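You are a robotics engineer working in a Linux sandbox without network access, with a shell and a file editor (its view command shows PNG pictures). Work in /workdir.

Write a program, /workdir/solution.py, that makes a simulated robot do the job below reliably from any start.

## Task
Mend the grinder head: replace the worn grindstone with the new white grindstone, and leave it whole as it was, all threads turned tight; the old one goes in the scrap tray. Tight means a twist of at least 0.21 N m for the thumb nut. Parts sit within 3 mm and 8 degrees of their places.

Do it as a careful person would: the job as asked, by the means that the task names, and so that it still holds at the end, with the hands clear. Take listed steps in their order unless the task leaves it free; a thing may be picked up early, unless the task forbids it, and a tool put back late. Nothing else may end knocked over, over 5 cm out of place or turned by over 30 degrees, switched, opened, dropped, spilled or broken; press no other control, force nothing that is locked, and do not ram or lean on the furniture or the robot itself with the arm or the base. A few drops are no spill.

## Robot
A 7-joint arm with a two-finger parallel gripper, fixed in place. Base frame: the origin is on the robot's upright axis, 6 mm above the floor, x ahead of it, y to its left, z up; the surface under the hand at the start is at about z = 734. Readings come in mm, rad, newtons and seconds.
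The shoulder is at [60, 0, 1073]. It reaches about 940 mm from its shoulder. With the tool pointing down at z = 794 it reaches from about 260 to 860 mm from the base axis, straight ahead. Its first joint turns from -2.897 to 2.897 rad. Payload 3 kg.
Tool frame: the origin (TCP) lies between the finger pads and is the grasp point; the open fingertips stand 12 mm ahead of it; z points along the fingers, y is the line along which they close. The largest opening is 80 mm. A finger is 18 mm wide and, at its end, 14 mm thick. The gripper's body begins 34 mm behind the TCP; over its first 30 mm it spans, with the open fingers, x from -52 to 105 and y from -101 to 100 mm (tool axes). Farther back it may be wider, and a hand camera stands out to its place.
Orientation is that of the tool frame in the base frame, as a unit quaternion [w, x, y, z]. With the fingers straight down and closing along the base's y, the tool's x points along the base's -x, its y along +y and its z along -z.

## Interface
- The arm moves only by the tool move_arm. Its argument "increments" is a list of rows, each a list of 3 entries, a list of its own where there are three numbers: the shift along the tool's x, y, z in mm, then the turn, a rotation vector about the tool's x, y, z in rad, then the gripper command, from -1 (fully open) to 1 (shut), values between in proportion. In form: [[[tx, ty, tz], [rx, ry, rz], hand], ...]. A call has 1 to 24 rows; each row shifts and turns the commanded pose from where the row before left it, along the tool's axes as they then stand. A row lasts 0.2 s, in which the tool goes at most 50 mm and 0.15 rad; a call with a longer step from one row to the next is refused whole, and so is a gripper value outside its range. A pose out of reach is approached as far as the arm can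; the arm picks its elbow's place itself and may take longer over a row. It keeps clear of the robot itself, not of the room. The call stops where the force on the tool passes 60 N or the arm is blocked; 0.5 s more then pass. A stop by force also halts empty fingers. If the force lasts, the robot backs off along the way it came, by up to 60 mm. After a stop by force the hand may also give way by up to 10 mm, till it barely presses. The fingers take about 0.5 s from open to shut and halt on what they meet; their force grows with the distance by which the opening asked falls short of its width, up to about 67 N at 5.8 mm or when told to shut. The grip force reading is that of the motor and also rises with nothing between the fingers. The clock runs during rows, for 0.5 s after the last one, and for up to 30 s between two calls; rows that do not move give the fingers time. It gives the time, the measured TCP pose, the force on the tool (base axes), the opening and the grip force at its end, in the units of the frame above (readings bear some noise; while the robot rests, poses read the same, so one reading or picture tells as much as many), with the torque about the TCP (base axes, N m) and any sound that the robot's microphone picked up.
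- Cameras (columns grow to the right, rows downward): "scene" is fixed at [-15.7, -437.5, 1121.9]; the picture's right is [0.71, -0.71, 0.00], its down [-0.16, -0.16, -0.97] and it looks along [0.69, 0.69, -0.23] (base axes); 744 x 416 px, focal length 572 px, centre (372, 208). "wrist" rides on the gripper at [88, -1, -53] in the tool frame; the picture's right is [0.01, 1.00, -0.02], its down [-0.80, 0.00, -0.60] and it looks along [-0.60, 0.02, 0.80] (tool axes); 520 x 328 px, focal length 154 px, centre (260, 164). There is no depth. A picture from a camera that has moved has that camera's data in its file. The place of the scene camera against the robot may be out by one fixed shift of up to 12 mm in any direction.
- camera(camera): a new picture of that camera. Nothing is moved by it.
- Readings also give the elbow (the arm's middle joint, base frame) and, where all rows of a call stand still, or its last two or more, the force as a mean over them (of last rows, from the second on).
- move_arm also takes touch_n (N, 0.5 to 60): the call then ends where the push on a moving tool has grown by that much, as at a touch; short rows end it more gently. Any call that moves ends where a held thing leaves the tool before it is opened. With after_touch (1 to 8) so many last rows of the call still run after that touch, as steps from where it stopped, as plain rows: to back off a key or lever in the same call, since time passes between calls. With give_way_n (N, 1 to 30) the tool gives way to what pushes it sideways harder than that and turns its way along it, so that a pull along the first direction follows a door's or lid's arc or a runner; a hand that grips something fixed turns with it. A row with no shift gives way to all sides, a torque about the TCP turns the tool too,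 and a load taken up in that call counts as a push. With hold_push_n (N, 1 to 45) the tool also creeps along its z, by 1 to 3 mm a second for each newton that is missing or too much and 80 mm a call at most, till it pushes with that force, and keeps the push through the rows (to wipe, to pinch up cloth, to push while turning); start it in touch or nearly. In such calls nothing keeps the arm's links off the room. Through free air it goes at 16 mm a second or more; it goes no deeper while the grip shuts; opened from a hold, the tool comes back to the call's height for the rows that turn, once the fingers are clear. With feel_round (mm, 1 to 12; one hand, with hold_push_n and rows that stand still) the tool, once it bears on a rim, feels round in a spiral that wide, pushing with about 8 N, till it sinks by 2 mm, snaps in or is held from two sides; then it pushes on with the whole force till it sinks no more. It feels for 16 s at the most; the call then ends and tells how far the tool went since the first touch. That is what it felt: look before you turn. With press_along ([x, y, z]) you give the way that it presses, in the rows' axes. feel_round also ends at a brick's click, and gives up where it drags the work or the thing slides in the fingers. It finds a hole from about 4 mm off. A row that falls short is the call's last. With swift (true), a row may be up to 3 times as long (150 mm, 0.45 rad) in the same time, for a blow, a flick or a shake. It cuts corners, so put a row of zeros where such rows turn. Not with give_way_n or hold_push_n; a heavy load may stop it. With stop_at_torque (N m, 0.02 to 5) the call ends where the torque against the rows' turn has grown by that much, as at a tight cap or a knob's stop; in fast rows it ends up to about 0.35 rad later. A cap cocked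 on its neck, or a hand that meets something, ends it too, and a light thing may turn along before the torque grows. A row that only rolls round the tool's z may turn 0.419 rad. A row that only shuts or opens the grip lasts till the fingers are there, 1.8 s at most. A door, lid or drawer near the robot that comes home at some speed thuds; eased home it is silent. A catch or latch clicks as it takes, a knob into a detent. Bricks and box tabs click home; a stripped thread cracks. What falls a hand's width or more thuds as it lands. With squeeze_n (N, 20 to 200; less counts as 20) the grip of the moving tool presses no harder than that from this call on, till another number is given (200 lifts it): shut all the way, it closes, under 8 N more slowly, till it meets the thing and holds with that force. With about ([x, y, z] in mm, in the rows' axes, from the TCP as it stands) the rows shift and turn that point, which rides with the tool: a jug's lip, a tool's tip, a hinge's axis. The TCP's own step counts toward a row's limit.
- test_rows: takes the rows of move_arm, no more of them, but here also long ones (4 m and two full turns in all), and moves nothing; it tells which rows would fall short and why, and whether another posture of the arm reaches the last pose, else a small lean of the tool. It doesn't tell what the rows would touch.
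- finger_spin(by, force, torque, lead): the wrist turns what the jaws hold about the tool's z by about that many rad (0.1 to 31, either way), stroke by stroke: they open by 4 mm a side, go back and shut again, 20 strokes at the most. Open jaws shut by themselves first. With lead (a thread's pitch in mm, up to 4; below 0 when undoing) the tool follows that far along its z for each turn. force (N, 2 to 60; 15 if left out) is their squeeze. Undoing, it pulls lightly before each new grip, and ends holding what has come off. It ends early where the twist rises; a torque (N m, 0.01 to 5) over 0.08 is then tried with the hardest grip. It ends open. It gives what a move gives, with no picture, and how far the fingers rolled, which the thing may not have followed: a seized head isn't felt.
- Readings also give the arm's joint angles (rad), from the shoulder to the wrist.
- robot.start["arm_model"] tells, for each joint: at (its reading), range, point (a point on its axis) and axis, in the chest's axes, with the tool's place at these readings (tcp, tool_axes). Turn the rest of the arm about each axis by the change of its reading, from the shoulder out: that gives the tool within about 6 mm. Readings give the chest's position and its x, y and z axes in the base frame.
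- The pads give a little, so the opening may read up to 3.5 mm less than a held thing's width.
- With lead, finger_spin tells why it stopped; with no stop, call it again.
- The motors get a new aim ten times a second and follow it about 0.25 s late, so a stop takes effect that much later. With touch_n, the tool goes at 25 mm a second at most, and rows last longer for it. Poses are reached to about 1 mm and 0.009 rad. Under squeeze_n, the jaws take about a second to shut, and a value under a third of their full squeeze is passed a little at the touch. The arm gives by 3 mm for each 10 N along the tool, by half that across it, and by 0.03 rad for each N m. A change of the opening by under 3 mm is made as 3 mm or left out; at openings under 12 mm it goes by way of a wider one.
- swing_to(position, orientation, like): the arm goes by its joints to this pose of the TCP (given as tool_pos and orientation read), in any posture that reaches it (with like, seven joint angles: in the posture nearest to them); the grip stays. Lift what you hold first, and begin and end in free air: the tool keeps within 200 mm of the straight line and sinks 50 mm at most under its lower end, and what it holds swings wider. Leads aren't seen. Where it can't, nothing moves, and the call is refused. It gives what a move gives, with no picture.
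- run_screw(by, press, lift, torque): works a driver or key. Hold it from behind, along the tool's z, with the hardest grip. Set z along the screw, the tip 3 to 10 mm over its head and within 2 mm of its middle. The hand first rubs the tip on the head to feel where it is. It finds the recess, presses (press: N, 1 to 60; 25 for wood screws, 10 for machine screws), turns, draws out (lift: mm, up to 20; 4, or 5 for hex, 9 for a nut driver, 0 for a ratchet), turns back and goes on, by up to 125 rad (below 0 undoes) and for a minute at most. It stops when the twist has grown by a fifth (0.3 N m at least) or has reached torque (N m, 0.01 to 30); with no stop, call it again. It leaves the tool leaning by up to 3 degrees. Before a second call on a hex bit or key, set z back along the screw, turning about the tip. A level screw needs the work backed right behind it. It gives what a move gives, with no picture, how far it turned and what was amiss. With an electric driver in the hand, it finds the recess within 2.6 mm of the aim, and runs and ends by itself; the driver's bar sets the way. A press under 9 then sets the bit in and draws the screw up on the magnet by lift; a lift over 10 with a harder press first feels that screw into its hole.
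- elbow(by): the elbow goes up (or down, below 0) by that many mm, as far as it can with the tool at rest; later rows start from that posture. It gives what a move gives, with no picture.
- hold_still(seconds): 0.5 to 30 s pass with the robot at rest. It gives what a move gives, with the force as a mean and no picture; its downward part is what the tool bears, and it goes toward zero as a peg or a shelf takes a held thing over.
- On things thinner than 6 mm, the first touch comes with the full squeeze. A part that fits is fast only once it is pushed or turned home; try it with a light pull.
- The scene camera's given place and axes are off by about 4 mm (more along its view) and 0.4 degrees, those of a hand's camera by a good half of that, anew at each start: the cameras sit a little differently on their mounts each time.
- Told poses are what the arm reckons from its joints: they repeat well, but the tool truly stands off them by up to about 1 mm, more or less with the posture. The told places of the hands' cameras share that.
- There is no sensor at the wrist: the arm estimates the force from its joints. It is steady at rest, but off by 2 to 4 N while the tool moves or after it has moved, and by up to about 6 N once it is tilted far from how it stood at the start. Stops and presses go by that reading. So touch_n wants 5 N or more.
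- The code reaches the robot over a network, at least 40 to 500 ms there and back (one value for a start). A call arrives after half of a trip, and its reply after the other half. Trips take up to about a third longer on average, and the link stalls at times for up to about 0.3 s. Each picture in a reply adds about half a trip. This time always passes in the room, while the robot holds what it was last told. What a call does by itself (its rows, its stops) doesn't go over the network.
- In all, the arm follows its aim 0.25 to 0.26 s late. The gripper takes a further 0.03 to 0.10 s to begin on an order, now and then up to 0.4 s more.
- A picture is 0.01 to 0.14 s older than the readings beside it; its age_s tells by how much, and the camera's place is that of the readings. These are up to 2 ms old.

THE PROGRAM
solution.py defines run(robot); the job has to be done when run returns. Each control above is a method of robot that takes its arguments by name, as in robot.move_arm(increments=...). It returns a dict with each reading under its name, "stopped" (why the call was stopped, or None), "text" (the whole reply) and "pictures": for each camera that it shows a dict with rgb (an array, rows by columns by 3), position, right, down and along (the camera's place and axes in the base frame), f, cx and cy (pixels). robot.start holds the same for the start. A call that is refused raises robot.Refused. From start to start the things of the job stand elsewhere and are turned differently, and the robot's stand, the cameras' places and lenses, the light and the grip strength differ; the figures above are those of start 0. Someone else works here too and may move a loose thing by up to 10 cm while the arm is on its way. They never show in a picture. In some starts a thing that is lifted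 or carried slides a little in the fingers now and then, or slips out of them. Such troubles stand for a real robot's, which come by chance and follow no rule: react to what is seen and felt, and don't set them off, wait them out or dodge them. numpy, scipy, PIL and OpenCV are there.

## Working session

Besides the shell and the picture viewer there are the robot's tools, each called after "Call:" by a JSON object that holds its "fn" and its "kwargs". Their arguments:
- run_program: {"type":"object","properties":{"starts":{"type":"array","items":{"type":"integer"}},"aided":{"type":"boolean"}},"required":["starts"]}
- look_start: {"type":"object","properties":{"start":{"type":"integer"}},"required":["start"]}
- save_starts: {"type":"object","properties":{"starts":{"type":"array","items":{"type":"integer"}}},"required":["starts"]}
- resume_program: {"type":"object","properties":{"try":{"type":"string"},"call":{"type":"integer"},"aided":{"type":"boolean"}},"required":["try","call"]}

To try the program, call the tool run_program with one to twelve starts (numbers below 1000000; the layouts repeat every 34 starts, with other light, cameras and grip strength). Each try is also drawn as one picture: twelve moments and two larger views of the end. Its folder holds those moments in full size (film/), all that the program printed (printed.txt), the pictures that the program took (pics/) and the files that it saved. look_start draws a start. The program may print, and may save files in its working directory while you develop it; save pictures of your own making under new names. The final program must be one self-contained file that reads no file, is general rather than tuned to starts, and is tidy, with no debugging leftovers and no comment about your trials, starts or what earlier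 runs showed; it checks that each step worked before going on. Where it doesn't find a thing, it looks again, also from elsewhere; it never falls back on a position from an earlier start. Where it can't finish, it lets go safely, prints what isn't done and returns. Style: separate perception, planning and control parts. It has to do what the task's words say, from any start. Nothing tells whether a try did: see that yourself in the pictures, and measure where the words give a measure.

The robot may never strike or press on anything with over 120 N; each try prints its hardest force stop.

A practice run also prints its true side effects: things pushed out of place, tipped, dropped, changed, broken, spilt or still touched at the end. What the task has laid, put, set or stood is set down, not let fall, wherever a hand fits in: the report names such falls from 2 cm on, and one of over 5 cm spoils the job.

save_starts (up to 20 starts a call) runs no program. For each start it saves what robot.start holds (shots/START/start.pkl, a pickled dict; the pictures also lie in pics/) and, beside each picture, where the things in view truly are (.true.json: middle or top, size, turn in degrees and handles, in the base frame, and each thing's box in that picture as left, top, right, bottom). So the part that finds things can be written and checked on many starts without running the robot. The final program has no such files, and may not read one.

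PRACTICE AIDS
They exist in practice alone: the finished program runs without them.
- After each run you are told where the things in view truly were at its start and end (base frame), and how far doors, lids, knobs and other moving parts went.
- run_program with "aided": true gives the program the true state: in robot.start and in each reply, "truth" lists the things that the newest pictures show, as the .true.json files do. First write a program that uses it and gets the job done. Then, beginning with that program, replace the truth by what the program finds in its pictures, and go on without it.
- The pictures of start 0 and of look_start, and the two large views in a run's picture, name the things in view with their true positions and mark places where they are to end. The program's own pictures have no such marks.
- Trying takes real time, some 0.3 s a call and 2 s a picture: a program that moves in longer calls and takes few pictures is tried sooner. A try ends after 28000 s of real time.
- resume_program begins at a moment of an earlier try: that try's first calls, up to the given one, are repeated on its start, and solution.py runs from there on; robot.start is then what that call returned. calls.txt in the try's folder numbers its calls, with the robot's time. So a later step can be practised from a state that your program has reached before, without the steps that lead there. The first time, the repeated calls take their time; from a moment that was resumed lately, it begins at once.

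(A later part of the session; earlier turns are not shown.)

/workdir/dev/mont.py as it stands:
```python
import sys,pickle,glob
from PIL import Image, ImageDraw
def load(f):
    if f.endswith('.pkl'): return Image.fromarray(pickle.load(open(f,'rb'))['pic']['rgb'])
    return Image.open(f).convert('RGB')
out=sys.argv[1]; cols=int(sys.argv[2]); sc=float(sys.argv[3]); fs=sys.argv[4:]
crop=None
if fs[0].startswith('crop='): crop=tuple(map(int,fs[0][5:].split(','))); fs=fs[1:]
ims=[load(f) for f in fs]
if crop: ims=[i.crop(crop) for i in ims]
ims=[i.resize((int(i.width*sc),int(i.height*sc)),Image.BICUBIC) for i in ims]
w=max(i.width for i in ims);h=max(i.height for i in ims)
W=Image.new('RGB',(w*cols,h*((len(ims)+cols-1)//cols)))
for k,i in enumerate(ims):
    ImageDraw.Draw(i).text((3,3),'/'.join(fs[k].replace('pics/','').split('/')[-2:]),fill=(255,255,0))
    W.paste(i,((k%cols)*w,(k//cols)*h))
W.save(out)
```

Call:
{"fn": "run_program", "kwargs": {"starts": [2,5,7,9,13,16], "aided": true}}

```text
start 2: the program ran to its end; ended at 23 s after 19 calls; force stops 0; side effects: none; picture: runs/013_start2/film.png
truly, at the start (base frame, mm): white grindstone middle [567.0, 431.0, 745.0], turned 9.0 degrees; feed auger middle [498.0, 650.0, 830.0], turned -40.0 degrees; upper grinding plate middle [498.0, 650.0, 812.0], turned -40.0 degrees; throat cover middle [498.0, 650.0, 834.0], turned -40.0 degrees; thumb nut middle [443.0, 696.0, 828.0], turned 143.0 degrees; thumb nut middle [552.0, 605.0, 827.0], turned -40.0 degrees; millhead scrap top [317.0, 730.0, 734.0], turned -21.0 degrees
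truly, at the end (base frame, mm): white grindstone middle [567.0, 431.0, 745.0], turned 9.0 degrees; upper grinding plate middle [498.0, 650.0, 812.0], turned -40.0 degrees; throat cover middle [498.0, 650.0, 834.0], turned -40.0 degrees; thumb nut middle [443.0, 696.0, 828.0], turned 143.0 degrees; thumb nut middle [552.0, 605.0, 827.0], turned -40.0 degrees; millhead scrap top [317.0, 730.0, 734.0], turned -21.0 degrees; scrap tray middle [317.0, 730.0, 745.0], turned -21.0 degrees
   T white grindstone [567.0, 431.0, 745.0] [81.0, 81.0, 29.0] 9.0 0 [730.0, 759.0]
   T scrap tray [317.0, 730.0, 745.0] [131.0, 131.0, 28.0] -21.0 0 [730.0, 759.0]
 t 6.2 p [498.0, 650.6, 895.7] e [0.  0.5 0.5] psi -18.8 F [0.3, -2.0, 0.9] M [0.23, -0.14, 0.06] gap 80.0 gf 0.1 q3,7 -0.019 1.299 
 t 11.2 p [498.0, 649.6, 895.7] e [ 0.  -0.3  0.5] psi 153.7 F [-0.2, 1.3, -1.7] M [-0.19, -0.04, -0.06] gap 80.0 gf 0.0 q3,7 0.429 -1.557 
 t 14.4 p [498.0, 650.0, 894.6] e [ 0.   0.  -0.3] psi 55.9 F [0.2, 0.1, 0.3] M [-0.05, -0.19, 0.09] gap 80.0 gf 0.0 q3,7 0.178 0.065 
touch t 18.7 p [498.0, 650.4, 871.5] e [0. 0. 0.] psi 55.8 F [0.7, -1.1, 1.2] M [0.15, 0.11, 0.26] gap 44.0 gf 0.2 q3,7 0.175 0.068 stopped in row 8: the force on the tool changed by as much a
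   T white grindstone [567.0, 431.0, 745.0] [81.0, 81.0, 29.0] 9.0 0 [730.0, 759.0]
   T throat cover [498.0, 650.0, 834.0] [165.0, 104.0, 50.0] -40.0 0 [809.0, 859.0]
   T white grindstone [567.0, 431.0, 745.0] [81.0, 81.0, 29.0] 9.0 0 [730.0, 759.0]

start 5: the program ran to its end; ended at 25 s after 19 calls; force stops 0; side effects: none; picture: runs/013_start5/film.png
truly, at the start (base frame, mm): white grindstone middle [561.0, 476.0, 753.0], turned -13.0 degrees; feed auger middle [409.0, 619.0, 839.0], turned -42.0 degrees; upper grinding plate middle [409.0, 619.0, 820.0], turned -42.0 degrees; throat cover middle [409.0, 619.0, 843.0], turned -42.0 degrees; thumb nut middle [356.0, 667.0, 838.0], turned -111.0 degrees; thumb nut middle [462.0, 570.0, 836.0], turned -42.0 degrees; millhead scrap top [276.0, 749.0, 742.0], turned -30.0 degrees
truly, at the end (base frame, mm): white grindstone middle [561.0, 476.0, 753.0], turned -13.0 degrees; feed auger middle [409.0, 619.0, 839.0], turned -42.0 degrees; upper grinding plate middle [409.0, 619.0, 820.0], turned -42.0 degrees; throat cover middle [409.0, 619.0, 843.0], turned -42.0 degrees; thumb nut middle [356.0, 667.0, 838.0], turned -111.0 degrees; thumb nut middle [462.0, 570.0, 836.0], turned -42.0 degrees; millhead scrap top [276.0, 749.0, 742.0], turned -30.0 degrees; scrap tray middle [276.0, 749.0, 753.0], turned -30.0 degrees; food grease carton middle [969.0, 609.0, 796.0], turned -85.0 degrees
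   T white grindstone [561.0, 476.0, 753.0] [81.0, 81.0, 29.0] -13.0 0 [738.0, 767.0]
   T scrap tray [276.0, 749.0, 753.0] [136.0, 136.0, 30.0] -30.0 0 [738.0, 768.0]
 t 6.6 p [409.2, 619.5, 903.7] e [0.1 0.4 0.5] psi -14.3 F [-0.9, 0.6, 0.0] M [-0.09, -0.13, 0.07] gap 80.1 gf 0.1 q3,7 -0.199 1.222 
 t 11.7 p [408.9, 619.6, 903.9] e [-0.1  0.5  0.7] psi 158.2 F [-1.0, -2.0, 0.4] M [0.18, -0.13, -0.12] gap 80.1 gf 0.0 q3,7 0.312 -1.564 
 t 15.1 p [409.6, 619.2, 903.4] e [0.5 0.2 0.3] psi 60.4 F [-2.5, 0.0, 1.6] M [-0.01, -0.31, 0.01] gap 80.1 gf 0.0 q3,7 0.007 0.003 
touch t 19.8 p [409.3, 619.6, 880.3] e [0. 0. 0.] psi 60.7 F [-1.8, -0.2, 1.8] M [0.03, -0.17, 0.07] gap 43.7 gf 0.1 q3,7 0.01 0.003 stopped in row 8: the force on the tool changed by as much a
   T white grindstone [561.0, 476.0, 753.0] [81.0, 81.0, 29.0] -13.0 0 [738.0, 767.0]
   T throat cover [409.0, 619.0, 843.0] [167.0, 105.0, 50.0] -42.0 0 [818.0, 868.0]
   T white grindstone [561.0, 476.0, 753.0] [81.0, 81.0, 29.0] -13.0 0 [738.0, 767.0]

start 7: the program ran to its end; ended at 23 s after 19 calls; force stops 0; side effects: none; picture: runs/013_start7/film.png
truly, at the start (base frame, mm): white grindstone middle [256.0, 712.0, 750.0], turned -120.0 degrees; upper grinding plate middle [338.0, 566.0, 819.0], turned -47.0 degrees; throat cover middle [338.0, 566.0, 842.0], turned -47.0 degrees; thumb nut middle [288.0, 619.0, 836.0], turned -107.0 degrees; thumb nut middle [388.0, 512.0, 835.0], turned -47.0 degrees; millhead scrap top [564.0, 585.0, 739.0], turned -44.0 degrees
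truly, at the end (base frame, mm): white grindstone middle [256.0, 712.0, 750.0], turned -120.0 degrees; feed auger middle [338.0, 566.0, 838.0], turned -47.0 degrees; upper grinding plate middle [338.0, 566.0, 819.0], turned -47.0 degrees; throat cover middle [338.0, 566.0, 842.0], turned -47.0 degrees; thumb nut middle [288.0, 619.0, 836.0], turned -107.0 degrees; thumb nut middle [388.0, 512.0, 835.0], turned -47.0 degrees; millhead scrap top [564.0, 585.0, 739.0], turned -44.0 degrees; leaflet middle [553.0, 853.0, 859.0], turned -44.0 degrees; scrap tray middle [564.0, 585.0, 749.0], turned -44.0 degrees
   T white grindstone [256.0, 712.0, 750.0] [83.0, 83.0, 30.0] -120.0 0 [735.0, 765.0]
 t 6.7 p [338.3, 566.3, 900.7] e [0.2 0.2 0.5] psi -10.9 F [1.5, 1.5, 0.3] M [-0.25, 0.06, 0.08] gap 80.0 gf 0.1 q3,7 -0.063 1.279 
 t 11.8 p [338.2, 566.3, 900.9] e [0.1 0.2 0.7] psi 161.2 F [-0.5, 2.6, -0.1] M [-0.27, -0.04, -0.01] gap 80.0 gf 0.1 q3,7 0.443 -1.52 
 t 15.1 p [338.3, 566.2, 900.9] e [0.2 0.2 0.7] psi 63.6 F [-0.3, 0.3, 0.0] M [0.01, -0.07, -0.08] gap 80.0 gf 0.0 q3,7 0.136 0.059 
touch t 18.8 p [338.3, 565.6, 880.0] e [0. 0. 0.] psi 63.8 F [0.2, 1.5, 0.8] M [-0.16, 0.01, -0.04] gap 44.0 gf 0.0 q3,7 0.134 0.061 stopped in row 5: the force on the tool changed by as much a
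   T white grindstone [256.0, 712.0, 750.0] [83.0, 83.0, 30.0] -120.0 0 [735.0, 765.0]
   T throat cover [338.0, 566.0, 842.0] [171.0, 107.0, 52.0] -47.0 0 [816.0, 868.0]
   T white grindstone [256.0, 712.0, 750.0] [83.0, 83.0, 30.0] -120.0 0 [735.0, 765.0]

start 9: the program ran to its end; ended at 25 s after 19 calls; force stops 0; side effects: none; picture: runs/013_start9/film.png
truly, at the start (base frame, mm): white grindstone middle [750.0, 302.0, 764.0], turned -64.0 degrees; feed auger middle [622.0, 491.0, 852.0], turned -50.0 degrees; upper grinding plate middle [622.0, 491.0, 833.0], turned -50.0 degrees; throat cover middle [622.0, 491.0, 856.0], turned -50.0 degrees; thumb nut middle [574.0, 548.0, 852.0], turned -72.0 degrees; thumb nut middle [669.0, 435.0, 849.0], turned -50.0 degrees; millhead scrap top [510.0, 708.0, 753.0], turned -86.0 degrees
truly, at the end (base frame, mm): white grindstone middle [750.0, 302.0, 764.0], turned -64.0 degrees; feed auger middle [622.0, 491.0, 852.0], turned -50.0 degrees; upper grinding plate middle [622.0, 491.0, 833.0], turned -50.0 degrees; throat cover middle [622.0, 491.0, 856.0], turned -50.0 degrees; thumb nut middle [574.0, 548.0, 852.0], turned -72.0 degrees; thumb nut middle [669.0, 435.0, 849.0], turned -50.0 degrees; millhead scrap top [510.0, 708.0, 753.0], turned -86.0 degrees; leaflet middle [913.0, 686.0, 889.0], turned -53.0 degrees
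   T white grindstone [750.0, 302.0, 764.0] [84.0, 84.0, 30.0] -64.0 0 [749.0, 779.0]
 t 6.5 p [622.2, 490.6, 915.9] e [ 0.2 -0.3  1.4] psi -33.8 F [-2.1, 1.0, -1.1] M [-0.15, -0.23, 0.05] gap 80.0 gf 0.1 q3,7 -0.161 1.243 
 t 11.7 p [622.7, 490.9, 915.2] e [ 0.5 -0.1  0.9] psi 138.9 F [-0.8, -0.1, -2.2] M [-0.17, 0.03, 0.1] gap 80.0 gf 0.0 q3,7 0.337 -1.573 
 t 15.1 p [622.1, 490.8, 915.0] e [ 0.1 -0.1  0.8] psi 40.7 F [-2.4, 0.0, -0.5] M [-0.15, -0.17, 0.16] gap 80.0 gf 0.1 q3,7 0.059 0.03 
touch t 19.3 p [622.5, 491.4, 894.6] e [0. 0. 0.] psi 41.0 F [-1.0, 1.0, 0.8] M [-0.26, 0.01, 0.21] gap 44.1 gf 0.1 q3,7 0.059 0.028 stopped in row 6: the force on the tool changed by as much a
   T white grindstone [750.0, 302.0, 764.0] [84.0, 84.0, 30.0] -64.0 0 [749.0, 779.0]
   T throat cover [622.0, 491.0, 856.0] [172.0, 108.0, 52.0] -50.0 0 [831.0, 882.0]
   T white grindstone [750.0, 302.0, 764.0] [84.0, 84.0, 30.0] -64.0 0 [749.0, 779.0]

start 13: the program ran to its end; ended at 28 s after 19 calls; force stops 0; side effects: none; picture: runs/013_start13/film.png
truly, at the start (base frame, mm): white grindstone middle [610.0, 402.0, 760.0], turned -10.0 degrees; upper grinding plate middle [570.0, 601.0, 827.0], turned -44.0 degrees; throat cover middle [570.0, 601.0, 850.0], turned -44.0 degrees; thumb nut middle [519.0, 651.0, 843.0], turned -44.0 degrees; thumb nut middle [621.0, 551.0, 843.0], turned -44.0 degrees; millhead scrap top [344.0, 638.0, 750.0], turned -40.0 degrees; scrap tray middle [344.0, 638.0, 762.0], turned -40.0 degrees
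truly, at the end (base frame, mm): white grindstone middle [610.0, 402.0, 760.0], turned -10.0 degrees; upper grinding plate middle [570.0, 601.0, 827.0], turned -44.0 degrees; throat cover middle [570.0, 601.0, 850.0], turned -44.0 degrees; thumb nut middle [519.0, 651.0, 843.0], turned -44.0 degrees; thumb nut middle [621.0, 551.0, 843.0], turned -44.0 degrees; millhead scrap top [344.0, 638.0, 750.0], turned -40.0 degrees; scrap tray middle [344.0, 638.0, 762.0], turned -40.0 degrees
   T white grindstone [610.0, 402.0, 760.0] [81.0, 81.0, 29.0] -10.0 0 [746.0, 775.0]
   T scrap tray [344.0, 638.0, 762.0] [126.0, 126.0, 32.0] -40.0 0 [746.0, 778.0]
 t 8.4 p [569.8, 601.0, 911.9] e [-0.2  0.   0.7] psi -24.6 F [-0.8, -0.6, 2.7] M [0.1, -0.17, 0.06] gap 80.1 gf 0.1 q3,7 -0.344 1.189 
 t 14.6 p [569.5, 601.4, 911.5] e [-0.4  0.3  0.4] psi 147.2 F [0.4, -1.4, -0.2] M [0.09, -0.06, -0.12] gap 80.1 gf 0.1 q3,7 0.094 -1.67 
 t 18.0 p [570.1, 600.6, 911.0] e [ 0.1 -0.3  0. ] psi 49.2 F [-0.6, -3.3, 0.1] M [0.3, -0.26, -0.01] gap 80.1 gf 0.1 q3,7 -0.171 -0.049 
touch t 23.2 p [569.9, 601.4, 887.2] e [0. 0. 0.] psi 49.5 F [-2.7, -1.8, 0.0] M [0.15, -0.36, 0.0] gap 44.2 gf 0.0 q3,7 -0.164 -0.049 stopped in row 8: the force on the tool changed by as much a
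   T white grindstone [610.0, 402.0, 760.0] [81.0, 81.0, 29.0] -10.0 0 [746.0, 775.0]
   T throat cover [570.0, 601.0, 850.0] [166.0, 104.0, 50.0] -44.0 0 [825.0, 875.0]
   T white grindstone [610.0, 402.0, 760.0] [81.0, 81.0, 29.0] -10.0 0 [746.0, 775.0]

start 16: the program ran to its end; ended at 28 s after 19 calls; force stops 0; side effects: none; picture: runs/013_start16/film.png
truly, at the start (base frame, mm): white grindstone middle [591.0, 386.0, 746.0], turned -36.0 degrees; feed auger middle [537.0, 595.0, 830.0], turned -51.0 degrees; upper grinding plate middle [537.0, 595.0, 812.0], turned -51.0 degrees; throat cover middle [537.0, 595.0, 834.0], turned -51.0 degrees; thumb nut middle [492.0, 650.0, 830.0], turned -112.0 degrees; thumb nut middle [581.0, 540.0, 829.0], turned 97.0 degrees; millhead scrap top [460.0, 776.0, 735.0], turned -60.0 degrees
truly, at the end (base frame, mm): white grindstone middle [591.0, 386.0, 746.0], turned -36.0 degrees; upper grinding plate middle [537.0, 595.0, 812.0], turned -51.0 degrees; throat cover middle [537.0, 595.0, 834.0], turned -51.0 degrees; thumb nut middle [492.0, 650.0, 830.0], turned -112.0 degrees; thumb nut middle [581.0, 540.0, 829.0], turned 97.0 degrees; millhead scrap top [460.0, 776.0, 735.0], turned -60.0 degrees; scrap tray middle [460.0, 776.0, 747.0], turned -60.0 degrees
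   T white grindstone [591.0, 386.0, 746.0] [80.0, 80.0, 29.0] -36.0 0 [731.0, 760.0]
 t 6.8 p [538.3, 595.6, 897.4] e [1.  0.5 1. ] psi -23.4 F [-1.3, -0.6, 1.7] M [0.1, -0.28, 0.04] gap 80.1 gf 0.0 q3,7 -0.028 1.292 
 t 12.1 p [538.0, 595.1, 896.6] e [0.8 0.1 0.5] psi 149.0 F [-0.5, -0.9, 0.9] M [0.06, -0.18, 0.04] gap 80.1 gf 0.1 q3,7 0.464 -1.525 
 t 15.6 p [537.7, 594.9, 896.5] e [ 0.5 -0.1  0.4] psi 50.9 F [1.2, 0.8, 0.5] M [-0.21, 0.12, 0.01] gap 80.1 gf 0.0 q3,7 0.188 0.08 
touch t 21.1 p [538.0, 595.5, 870.8] e [0. 0. 0.] psi 51.1 F [-0.3, -1.0, 2.8] M [0.1, -0.05, 0.0] gap 44.2 gf 0.0 q3,7 0.185 0.079 stopped in row 9: the force on the tool changed by as much a
   T white grindstone [591.0, 386.0, 746.0] [80.0, 80.0, 29.0] -36.0 0 [731.0, 760.0]
   T throat cover [537.0, 595.0, 834.0] [164.0, 103.0, 50.0] -51.0 0 [809.0, 859.0]
   T white grindstone [591.0, 386.0, 746.0] [80.0, 80.0, 29.0] -36.0 0 [731.0, 760.0]
```

```bash
cd /workdir; ls -ld --time-style=full-iso runs/01[3-9]*/v[05].pkl | cut -c30-; python3 dev/mont.py pics/t.png 3 1 runs/01[3-9]*/v0.pkl runs/01[3-9]*/v4.pkl runs/01[3-9]*/w0.pkl
```

```text
19 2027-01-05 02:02:42.107278875 +0000 runs/013_start13/v0.pkl
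40 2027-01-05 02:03:05.831814314 +0000 runs/013_start13/v5.pkl
95 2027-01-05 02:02:11.821031243 +0000 runs/013_start16/v0.pkl
40 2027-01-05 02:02:33.776210686 +0000 runs/013_start16/v5.pkl
19 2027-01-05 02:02:13.349216516 +0000 runs/013_start2/v0.pkl
40 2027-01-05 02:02:32.064772772 +0000 runs/013_start2/v5.pkl
19 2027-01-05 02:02:12.855319053 +0000 runs/013_start5/v0.pkl
40 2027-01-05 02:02:31.713430401 +0000 runs/013_start5/v5.pkl
95 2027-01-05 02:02:13.618527298 +0000 runs/013_start7/v0.pkl
40 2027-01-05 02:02:31.263178599 +0000 runs/013_start7/v5.pkl
95 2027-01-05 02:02:40.977319017 +0000 runs/013_start9/v0.pkl
40 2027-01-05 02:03:01.034465003 +0000 runs/013_start9/v5.pkl
```

View /workdir/pics/t.png

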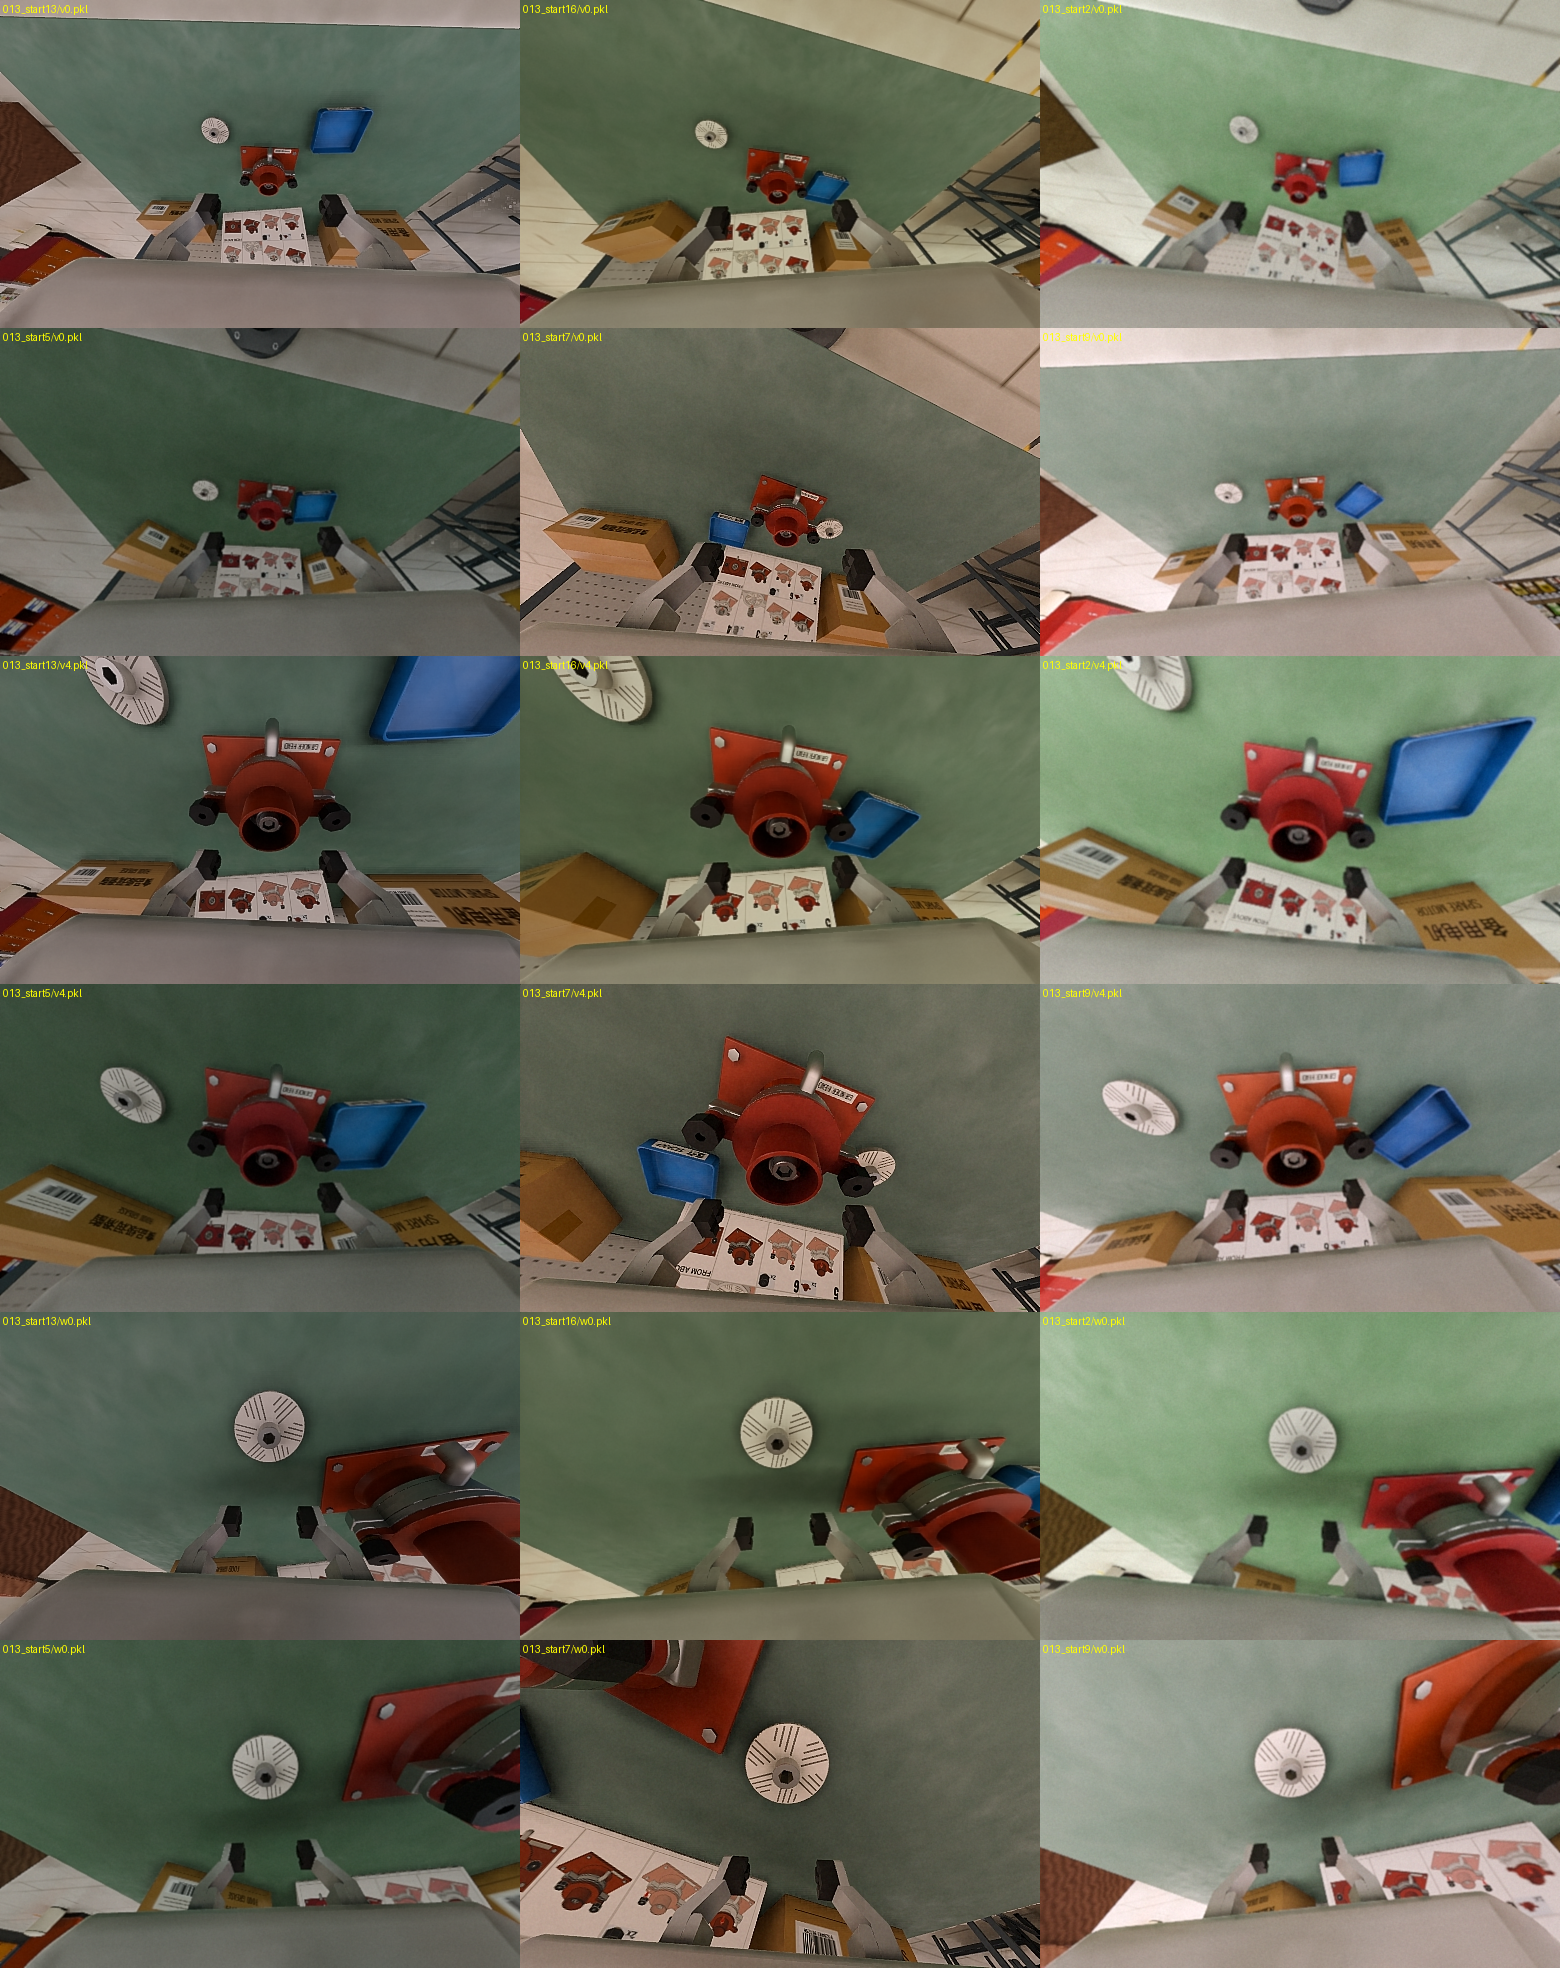

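```bash
mkdir -p /workdir/src && cd /workdir && cat > src/a_geometry.py <<'EOF'
"""Mends the grinder head: strips it, scraps the worn stone, fits the new one, closes it.

Lengths are in mm, angles in rad, poses are 4 x 4 matrices in the base frame.
The file has five parts: geometry, perception, planning, control and the job itself.
"""
from dataclasses import dataclass

import cv2
import numpy as np
from scipy import ndimage
from scipy.spatial.transform import Rotation

# ======================================================================================
# Geometry
# ======================================================================================

UP = np.array([0.0, 0.0, 1.0])
FINGERTIP = 12.0                 # how far the fingertips stand ahead of the TCP
FULL_GAP = 80.0


def wrap(angle, period=2 * np.pi):
    """The equivalent angle that is nearest to zero."""
    return (angle + period / 2) % period - period / 2


def heading(angle):
    return np.array([np.cos(angle), np.sin(angle), 0.0])


def at_height(point, z):
    return np.array([point[0], point[1], z], float)


def apart(a, b):
    """Level distance between two points."""
    return float(np.hypot(a[0] - b[0], a[1] - b[1]))


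def pose(position=(0, 0, 0), turn=(0, 0, 0)):
    """A pose from a position and a rotation vector or matrix."""
    result = np.eye(4)
    turn = np.asarray(turn, float)
    result[:3, :3] = turn if turn.ndim == 2 else Rotation.from_rotvec(turn).as_matrix()
    result[:3, 3] = position
    return result


def upright(position, yaw=0.0):
    return pose(position, (0, 0, yaw))


def hand_pose(position, yaw, lean=0.0):
    """The tool pointing down, its camera looking towards yaw, its tip leant that way."""
    return upright(position, yaw) @ pose(turn=(0, np.pi - lean, 0))


def inverse(a):
    return pose(-a[:3, :3].T @ a[:3, 3], a[:3, :3].T)


def transform(a, points):
    return np.asarray(points, float) @ a[:3, :3].T + a[:3, 3]


def shifted(a, by):
    return pose(a[:3, 3] + by, a[:3, :3])


def lifted_to(a, z):
    return pose(at_height(a[:3, 3], z), a[:3, :3])


def turn_between(a, b):
    """Rotation vector, in the axes of a, that turns a into b."""
    return Rotation.from_matrix(a[:3, :3].T @ b[:3, :3]).as_rotvec()


def yaw_of(a):
    """Heading of a part or of the hand, taken from its y axis, which leaning keeps level."""
    return float(np.arctan2(-a[0, 1], a[1, 1]))


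def tilt_of(a):
    return float(np.arccos(np.clip(a[2, 2], -1, 1)))


def level_grid(half_width, step):
    """Level offsets that fill a disc."""
    line = np.arange(-(half_width // step), half_width // step + 1) * step
    x, y = (v.ravel() for v in np.meshgrid(line, line))
    return np.column_stack([x, y, np.zeros_like(x)])[np.hypot(x, y) <= half_width + step / 2]


class Shape:
    """The edges by which a thing is recognised, and the upright cylinders that hide them."""

    SPACING = 2.5

    def __init__(self):
        self.points = np.zeros((0, 3))
        self.tangents = np.zeros((0, 3))
        self.solids = []
        self.flanks = []

    def _add(self, points, tangents):
        self.points = np.vstack([self.points, points])
        self.tangents = np.vstack([self.tangents, tangents])
        return self

    def arc(self, radius, z, x=0.0, y=0.0, middle=0.0, span=2 * np.pi):
        count = max(int(span * 3), int(radius * span / self.SPACING))
        a = middle + span * ((np.arange(count) + 0.5) / count - 0.5)
        return self._add(
            np.column_stack([x + radius * np.cos(a), y + radius * np.sin(a), z + 0 * a]),
            np.column_stack([-np.sin(a), np.cos(a), 0 * a]))

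    def line(self, start, end):
        start, way = np.array(start, float), np.subtract(end, start)
        length = np.linalg.norm(way)
        count = max(4, int(length / self.SPACING))
        share = (np.arange(count) + 1) / (count + 1)
        return self._add(start + np.outer(share, way), np.tile(way / length, (count, 1)))

    def polygon(self, sides, radius, z, first_corner):
        corners = [radius * heading(first_corner + 2 * np.pi * k / sides) + z * UP
                   for k in range(sides + 1)]
        for start, end in zip(corners, corners[1:]):
            self.line(start, end)
        return self

    def solid(self, radius, bottom, top, x=0.0, y=0.0, flanks=False):
        self.solids.append((x, y, radius, bottom, top))
        if flanks:
            self.flanks.append(self.solids[-1])
        return self

    def include(self, other, x=0.0, z=0.0):
        """Adds another shape that stands at (x, 0, z)."""
        self.solids += [(a + x, b, r, lo + z, hi + z) for a, b, r, lo, hi in other.solids]
        self.flanks += [(a + x, b, r, lo + z, hi + z) for a, b, r, lo, hi in other.flanks]
        return self._add(other.points + (x, 0, z), other.tangents)

    def seen_from(self, eye):
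        """Edge points and tangents that are in sight of an eye given in the shape's frame."""
        points, tangents = [self.points], [self.tangents]
        for x, y, radius, bottom, top in self.flanks:
            distance = apart(eye, (x, y))
            if distance > 1.5 * radius:
                heights = np.arange(bottom + 1.5, top - 1, self.SPACING)
                for side in (-1, 1):
                    a = np.arctan2(eye[1] - y, eye[0] - x) + side * np.arccos(radius / distance)
                    points.append((x, y, 0) + radius * heading(a) + np.outer(heights, UP))
                    tangents.append(np.tile(UP, (len(heights), 1)))
        points, tangents = np.vstack(points), np.vstack(tangents)
        shown = ~self.hides(points, eye)
        return points[shown], tangents[shown]

    def hides(self, points, eye, margin=-0.4):
        ray = eye - points
        rise = np.where(np.abs(ray[:, 2]) < 1e-6, 1e-6, ray[:, 2])
        run = np.sum(ray[:, :2] ** 2, axis=1) + 1e-9
        hidden = np.zeros(len(points), bool)
        for x, y, radius, bottom, top in self.solids:
            ends = (np.array([[bottom - margin], [top + margin]]) - points[:, 2]) / rise
            enter, leave = np.clip(np.sort(ends, axis=0), 0, 1)
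            offset = points[:, :2] - (x, y)
            nearest = np.clip(-np.sum(offset * ray[:, :2], axis=1) / run, enter, leave)
            miss = np.linalg.norm(offset + nearest[:, None] * ray[:, :2], axis=1)
            hidden |= (leave > enter) & (miss < radius + margin)
        return hidden


EOF
cat > src/c_view.py <<'EOF'
# ======================================================================================
# Perception
# ======================================================================================

def sample(image, pixels):
    """Interpolated values of an image with channels; zero outside it."""
    flat = np.nan_to_num(pixels.reshape(-1, 2)).T[::-1]
    values = [ndimage.map_coordinates(image[..., k], flat, order=1)
              for k in range(image.shape[2])]
    return np.stack(values, axis=-1).reshape(pixels.shape[:-1] + (image.shape[2],))


class View:
    """One picture, with its camera and, for the wrist camera, the hand that shows in it."""

    def __init__(self, picture, tool=None, gap=FULL_GAP, mount=None):
        axes = np.column_stack([picture["right"], picture["down"], picture["along"]])
        self.told = pose(picture["position"], Rotation.from_matrix(axes).as_matrix())
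        self.camera = self.told if mount is None else self.told @ mount
        self.focal = picture["f"]
        self.centre = np.array([picture["cx"], picture["cy"]]) - 0.5
        self.tool, self.gap = tool, gap
        self.colour = cv2.GaussianBlur(np.asarray(picture["rgb"], np.float32), (0, 0), 0.7)
        dx = cv2.Sobel(self.colour, cv2.CV_32F, 1, 0, scale=1 / 8)
        dy = cv2.Sobel(self.colour, cv2.CV_32F, 0, 1, scale=1 / 8)
        xx, yy, xy = (dx * dx).sum(2), (dy * dy).sum(2), (dx * dy).sum(2)
        self.grain = float(np.percentile(xx + yy, 25)) * 8 + 1.0
        self.slopes = np.dstack([dx, dy])
        # The direction of each edge as a doubled angle, of unit length where it is clear.
        self.edges = np.dstack([xx - yy, 2 * xy]) / (xx + yy + 2 * self.grain)[..., None]

    @property
    def eye(self):
        return self.camera[:3, 3]

    def project(self, points, camera=None):
        camera = self.camera if camera is None else camera
        local = (points - camera[:3, 3]) @ camera[:3, :3]
        return self.centre + self.focal * local[..., :2] / np.maximum(local[..., 2:], 1.0)

    def project_edges(self, points, tangents):
        """Pixels of edge points, and the unit normals of the edges there."""
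        pixels = self.project(points)
        along = self.project(points + 0.2 * tangents) - pixels
        along /= np.linalg.norm(along, axis=-1, keepdims=True) + 1e-12
        return pixels, np.stack([-along[..., 1], along[..., 0]], axis=-1)

    def colour_at(self, points):
        return sample(self.colour, self.project(points))

    def shows(self, points):
        """Which points are within the picture and not behind the hand."""
        pixels = self.project(points)
        size = np.array(self.colour.shape[1::-1])
        shown = np.all((pixels > 3) & (pixels < size - 4), axis=-1)
        if self.tool is not None:
            to_tool = inverse(self.tool)
            eye = transform(to_tool, self.eye)
            ray = transform(to_tool, points) - eye + 1e-9
            for low, high in self._hand_boxes():
                a, b = (np.array(low) - eye) / ray, (np.array(high) - eye) / ray
                enter, leave = np.minimum(a, b).max(-1), np.maximum(a, b).min(-1)
                shown &= ~((enter < leave) & (enter < 1) & (leave > 0))
        return shown

    def _hand_boxes(self):
        half = self.gap / 2
        boxes = [((-35, -105, -120), (33, 105, -34))]
        for side in (-1, 1):
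            boxes.append(((-10, side * (half - 1), -10), (11, side * (half + 16), 13)))
            boxes.append(((-11, side * (half + 5), -40), (12, side * (half + 27), -8)))
        return boxes

    def outline(self, shape, place, scale):
        """The edges of a shape at a pose that this picture shows, in the shape's frame."""
        points, tangents = shape.seen_from(transform(inverse(place), self.eye) / scale)
        shown = self.shows(transform(place, points * scale))
        return points[shown], tangents[shown]

    def agreement(self, pixels, normals, edges=None):
        """Near 1 where the picture has a clear edge with that normal, near 0 where it has none."""
        edges = self.edges if edges is None else edges
        column = np.clip(np.rint(pixels[..., 0]), 0, edges.shape[1] - 1).astype(int)
        row = np.clip(np.rint(pixels[..., 1]), 0, edges.shape[0] - 1).astype(int)
        found = edges[row, column]
        nx, ny = normals[..., 0], normals[..., 1]
        return found[..., 0] * (nx * nx - ny * ny) + found[..., 1] * 2 * nx * ny

    def nearest_edges(self, pixels, normals, reach):
        """For each point, the offset along its normal to the likeliest edge, and a weight."""
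        step = 0.5
        offsets = np.arange(-reach - step, reach + 1.5 * step, step)
        slopes = sample(self.slopes, pixels[:, None] + offsets[:, None] * normals[:, None])
        nx, ny = normals[:, 0, None, None], normals[:, 1, None, None]
        across = np.sum((slopes[..., :3] * nx + slopes[..., 3:] * ny) ** 2, axis=2)
        total = np.sum(slopes ** 2, axis=2)
        clear = (np.clip(2 * across - total, 0, None) / (total + self.grain))[:, 1:-1]
        strength = np.sqrt(across)
        before, here, after = strength[:, :-2], strength[:, 1:-1], strength[:, 2:]
        peak = (here >= before) & (here > after)
        merit = peak * clear * np.sqrt(here) * np.exp(-(offsets[1:-1] / reach) ** 2)
        best = np.arange(len(pixels)), merit.argmax(1)
        bend = np.minimum(before[best] - 2 * here[best] + after[best], -1e-6)
        fine = np.clip(0.5 * (before[best] - after[best]) / bend, -0.5, 0.5)
        return offsets[1:-1][best[1]] + step * fine, (peak * clear)[best]


@dataclass
class Sighting:
    place: np.ndarray
    scale: float
    quality: float               # share of the expected edges that the pictures show
    mount: np.ndarray = None     # how the camera truly sits against its told pose


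def fit_shape(views, shape, guess, scale, freedom, mount_freedom=None, reaches=(3, 2, 2, 1.5, 1.5)):
    """Moves a shape from a guessed pose till its edges lie on those of the pictures.

    freedom: how far it may be off along and about its own axes, and in scale (7 numbers).
    mount_freedom: the same for the camera on its bracket (6 numbers), to fit that too.
    """
    spread = np.concatenate([freedom, np.zeros(6) if mount_freedom is None else mount_freedom])
    free = np.flatnonzero(spread)

    def unpack(state):
        v = np.zeros(13)
        v[free] = state * spread[free]
        return guess @ pose(v[:3], v[3:6]), scale * (1 + v[6]), pose(v[7:10], v[10:])

    def pixels_of(view, points, state):
        place, size, mount = unpack(state)
        return view.project(transform(place, points * size), view.camera @ mount)

    state, quality = np.zeros(len(free)), 0.0
    for reach in reaches:
        place, size, _ = unpack(state)
        matrix, pull, matches = np.eye(len(free)), -state, []
        for view in views:
            points, tangents = view.outline(shape, place, size)
            if len(points) < 8:
                continue
            _, normals = view.project_edges(transform(place, points * size),
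                                            tangents @ place[:3, :3].T)
            pixels = pixels_of(view, points, state)
            offset, clear = view.nearest_edges(pixels, normals, reach)
            weight = clear / (1 + (offset / (0.35 * reach)) ** 2) / 0.7 ** 2
            jacobian = np.column_stack([
                np.sum((pixels_of(view, points, state + nudge) - pixels) * normals, axis=1) / 1e-3
                for nudge in 1e-3 * np.eye(len(free))])
            matrix = matrix + jacobian.T @ (weight[:, None] * jacobian)
            pull = pull + jacobian.T @ (weight * offset)
            matches.append(clear * np.exp(-(offset / 1.0) ** 2))
        if not matches:
            return Sighting(guess, scale, 0.0)
        state = state + np.linalg.solve(matrix, pull)
        quality = float(np.concatenate(matches).mean())
    place, size, mount = unpack(state)
    return Sighting(place, size, quality, mount)


EOF
cat > dev/fitdims.py <<'EOF'
import pickle,glob,sys
exec(open('src/a_geometry.py').read()); exec(open('src/c_view.py').read())
from PIL import Image, ImageDraw
def load(f,mount=None):
    d=pickle.load(open(f,'rb')); v=View(d['pic'],pose(d['p'],d['R']),d['gap'],mount); v.rgb=d['pic']['rgb']; v.truth=d['truth']; v.name=f; return v
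def draw(v,items,size=500,pad=12):
    px=np.vstack([v.project(transform(p,v.outline(s,p,k)[0]*k)) for s,p,k in items])
    lo=np.floor(px.min(0)-pad).astype(int); hi=px.max(0)+pad; w=int(max(hi-lo)); z=size/w
    im=Image.fromarray(v.rgb).crop((lo[0],lo[1],lo[0]+w,lo[1]+w)).resize((size,size),Image.BICUBIC); d=ImageDraw.Draw(im)
    for q in (px+0.5-lo)*z: d.ellipse([q[0]-1,q[1]-1,q[0]+.5,q[1]+.5],fill=(0,255,255))
    return im
def sheet(ims,out='pics/t.png',cols=3):
    w,h=ims[0].size; W=Image.new('RGB',(w*cols,h*((len(ims)+cols-1)//cols)))
    for k,i in enumerate(ims): W.paste(i,((k%cols)*w,(k//cols)*h))
    W.save(out)
D=dict(bx=86,by=62,bz=6,fr=51.5,stud=71,ear=11,neck=9.5,hole=4.5,cz=78.4,ct=7,tr=28.3,ti=25,th=49.7,nr=14.4,nz=106.5,nh=4,
       pt=12.7,pb=6,cr=24,ci=17,ph=30,hz=72,hi=43,sr=40,st=13,hr=12,hh=29,hex=6.6,ar=10.5,ah=34.4,ahex=6.6,af=14,sz=97,srad=3.8,nb=6,nn=21.2,ncr=15,lug=82,lw=10,phole=4.5)
def flange(s,D,z,hole):
    a=np.arcsin(D['neck']/D['fr']); b=np.arcsin(min(1,D['neck']/D['ear']))
    for side in (-1,1):
        s.arc(D['fr'],z,middle=side*np.pi/2,span=np.pi-2*a)
        s.arc(D['ear'],z,x=side*D['stud'],middle=np.pi*(side<0),span=2*np.pi-2*b)
        s.arc(hole,z,x=side*D['stud'])
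        for y in (-1,1): s.line((side*D['fr']*np.cos(a),y*D['neck'],z),(side*(D['stud']-D['ear']*np.cos(b)),y*D['neck'],z))
        s.solid(D['ear'],z-6.5,z,x=side*D['stud']).solid(D['neck'],z-6.5,z,x=side*56)
    return s.solid(D['fr'],z-6.5,z)
def cover(D): return flange(Shape(),D,D['ct'],D['hole']).arc(D['tr'],D['th']).arc(D['ti'],D['th']).solid(D['tr'],D['ct'],D['th'],flanks=True)
def plate(D): return flange(Shape(),D,D['pt'],D['phole']).arc(D['cr'],D['ph']).arc(D['ci'],D['ph']).solid(D['cr'],D['pt'],D['ph'])
def stone(D): return Shape().arc(D['sr'],D['st']).arc(D['hr'],D['hh']).polygon(6,D['hex'],D['hh'],np.pi/2).solid(D['sr'],0,D['st']).solid(D['hr'],D['st'],D['hh'])
def auger(D): return Shape().polygon(6,D['ahex'],D['ah'],np.pi/2).arc(D['ar'],D['ah']).solid(D['ar'],0,D['ah'])
def nut(D): return Shape().polygon(8,D['ncr'],D['nn'],0).polygon(8,D['ncr'],D['nb'],0).arc(D['nh'],D['nn']).solid(D['ncr']*.95,D['nb'],D['nn'])
def base(D):
    s=Shape(); x,y,z=D['bx'],D['by'],D['bz']
    for a,b in [((-x,-y),(x,-y)),((x,-y),(x,y)),((x,y),(-x,y)),((-x,y),(-x,-y))]: s.line(a+(z,),b+(z,))
    s.solid(D['fr'],44,D['hz']).solid(40,6,44).solid(9,28,66,y=-80).solid(9,48,66,y=-62)
    for side in(-1,1): s.solid(14,56,D['hz'],x=side*72).solid(12,56,D['hz'],x=side*56)
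    return s
def head(D):
    s=base(D).include(cover(D),z=D['cz'])
    for side in(-1,1): s.solid(D['nr'],D['nz']-15,D['nz'],x=side*D['stud'],flanks=True).solid(9,85,92,x=side*D['stud']).solid(D['nr'],D['nz'],D['nz']+3,x=side*D['stud'])
    return s
def bowl(D):
    s=base(D).arc(D['hi'],D['hz'])
    for side in(-1,1):
        s.arc(D['fr'],D['hz'],middle=side*np.pi/2,span=2.6).solid(D['srad'],D['hz'],D['sz'],x=side*D['stud'],flanks=True).arc(D['srad'],D['sz'],x=side*D['stud'])
    return s.solid(13,54,115)
if __name__=='__main__':
    Y=np.radians(-84); H=upright((704,169.7,734.3),Y)
    R=lambda n,t:load(f'runs/{n:03d}_start0/{t}.pkl')
    G=[(head,H,[R(4,t) for t in('a0','a3','a4','a5','a6')]+[R(5,'n0a')]),
       (cover,upright((541,151,734.3),Y),[R(7,'b3')]),
       (cover,upright((704.5,170,812.7),Y),[R(7,'b0'),R(7,'b1')]),
       (cover,upright((704.5,170,854.6),Y),[R(7,'b2')]),
       (plate,upright((704,170,800),Y),[R(7,t) for t in('b4','b5','b6','b7')]),
       (plate,upright((721,-49,734.3),Y),[R(8,'c2'),R(9,'pl0')]),
       (bowl,H,[R(8,t) for t in('c3','c4','c5','d1','d2','d3','d6','d7')]),
       (base,H,[R(7,'b6'),R(5,'n0f'),R(5,'n0e'),R(5,'n0d1')]),
       (stone,upright((600,8,734.3),np.radians(161)),[R(4,t) for t in('a0','a1','a2')]+[R(9,'st0')]),
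       (auger,upright((500,290,734.3),Y),[R(8,'c7'),R(8,'d0'),R(9,'au0')]),
       (nut,upright((561,251,734.3),np.radians(143)),[R(8,'d0'),R(7,'b3'),R(6,'n0g')]),
       (nut,upright((560,310,734.3),np.radians(-171)),[R(8,'d0'),R(7,'b3'),R(6,'n1g')])]
    r=fit_shape(G[0][2]+G[7][2][:1],head(D),H,1,[3,3,0,0,0,.03,0],[2,2,2,.004,.004,.004],reaches=(5,4,3,2,2,1.5))
    print(r)
    ims=[]
    for f,p,vs in G:
        for v in vs: v.camera=v.told@r.mount
        ims.append(draw(vs[-1],[(f(D),p,1)]))
    sheet(ims)
EOF
python3 dev/fitdims.py
```

```text
Sighting(place=array([[ 9.86065777e-02,  9.95126496e-01,  0.00000000e+00,
         7.04932510e+02],
       [-9.95126496e-01,  9.86065777e-02,  0.00000000e+00,
         1.68541196e+02],
       [ 0.00000000e+00,  0.00000000e+00,  1.00000000e+00,
         7.34300000e+02],
       [ 0.00000000e+00,  0.00000000e+00,  0.00000000e+00,
         1.00000000e+00]]), scale=np.float64(1.0), quality=0.41011595848124693, mount=array([[ 9.99998009e-01, -1.95072008e-03,  4.20895471e-04,
        -2.57860111e+00],
       [ 1.95297208e-03,  9.99983415e-01, -5.41811515e-03,
         1.87316199e+00],
       [-4.10319264e-04,  5.41892635e-03,  9.99985233e-01,
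        -1.75234908e+00],
       [ 0.00000000e+00,  0.00000000e+00,  0.00000000e+00,
         1.00000000e+00]]))
```

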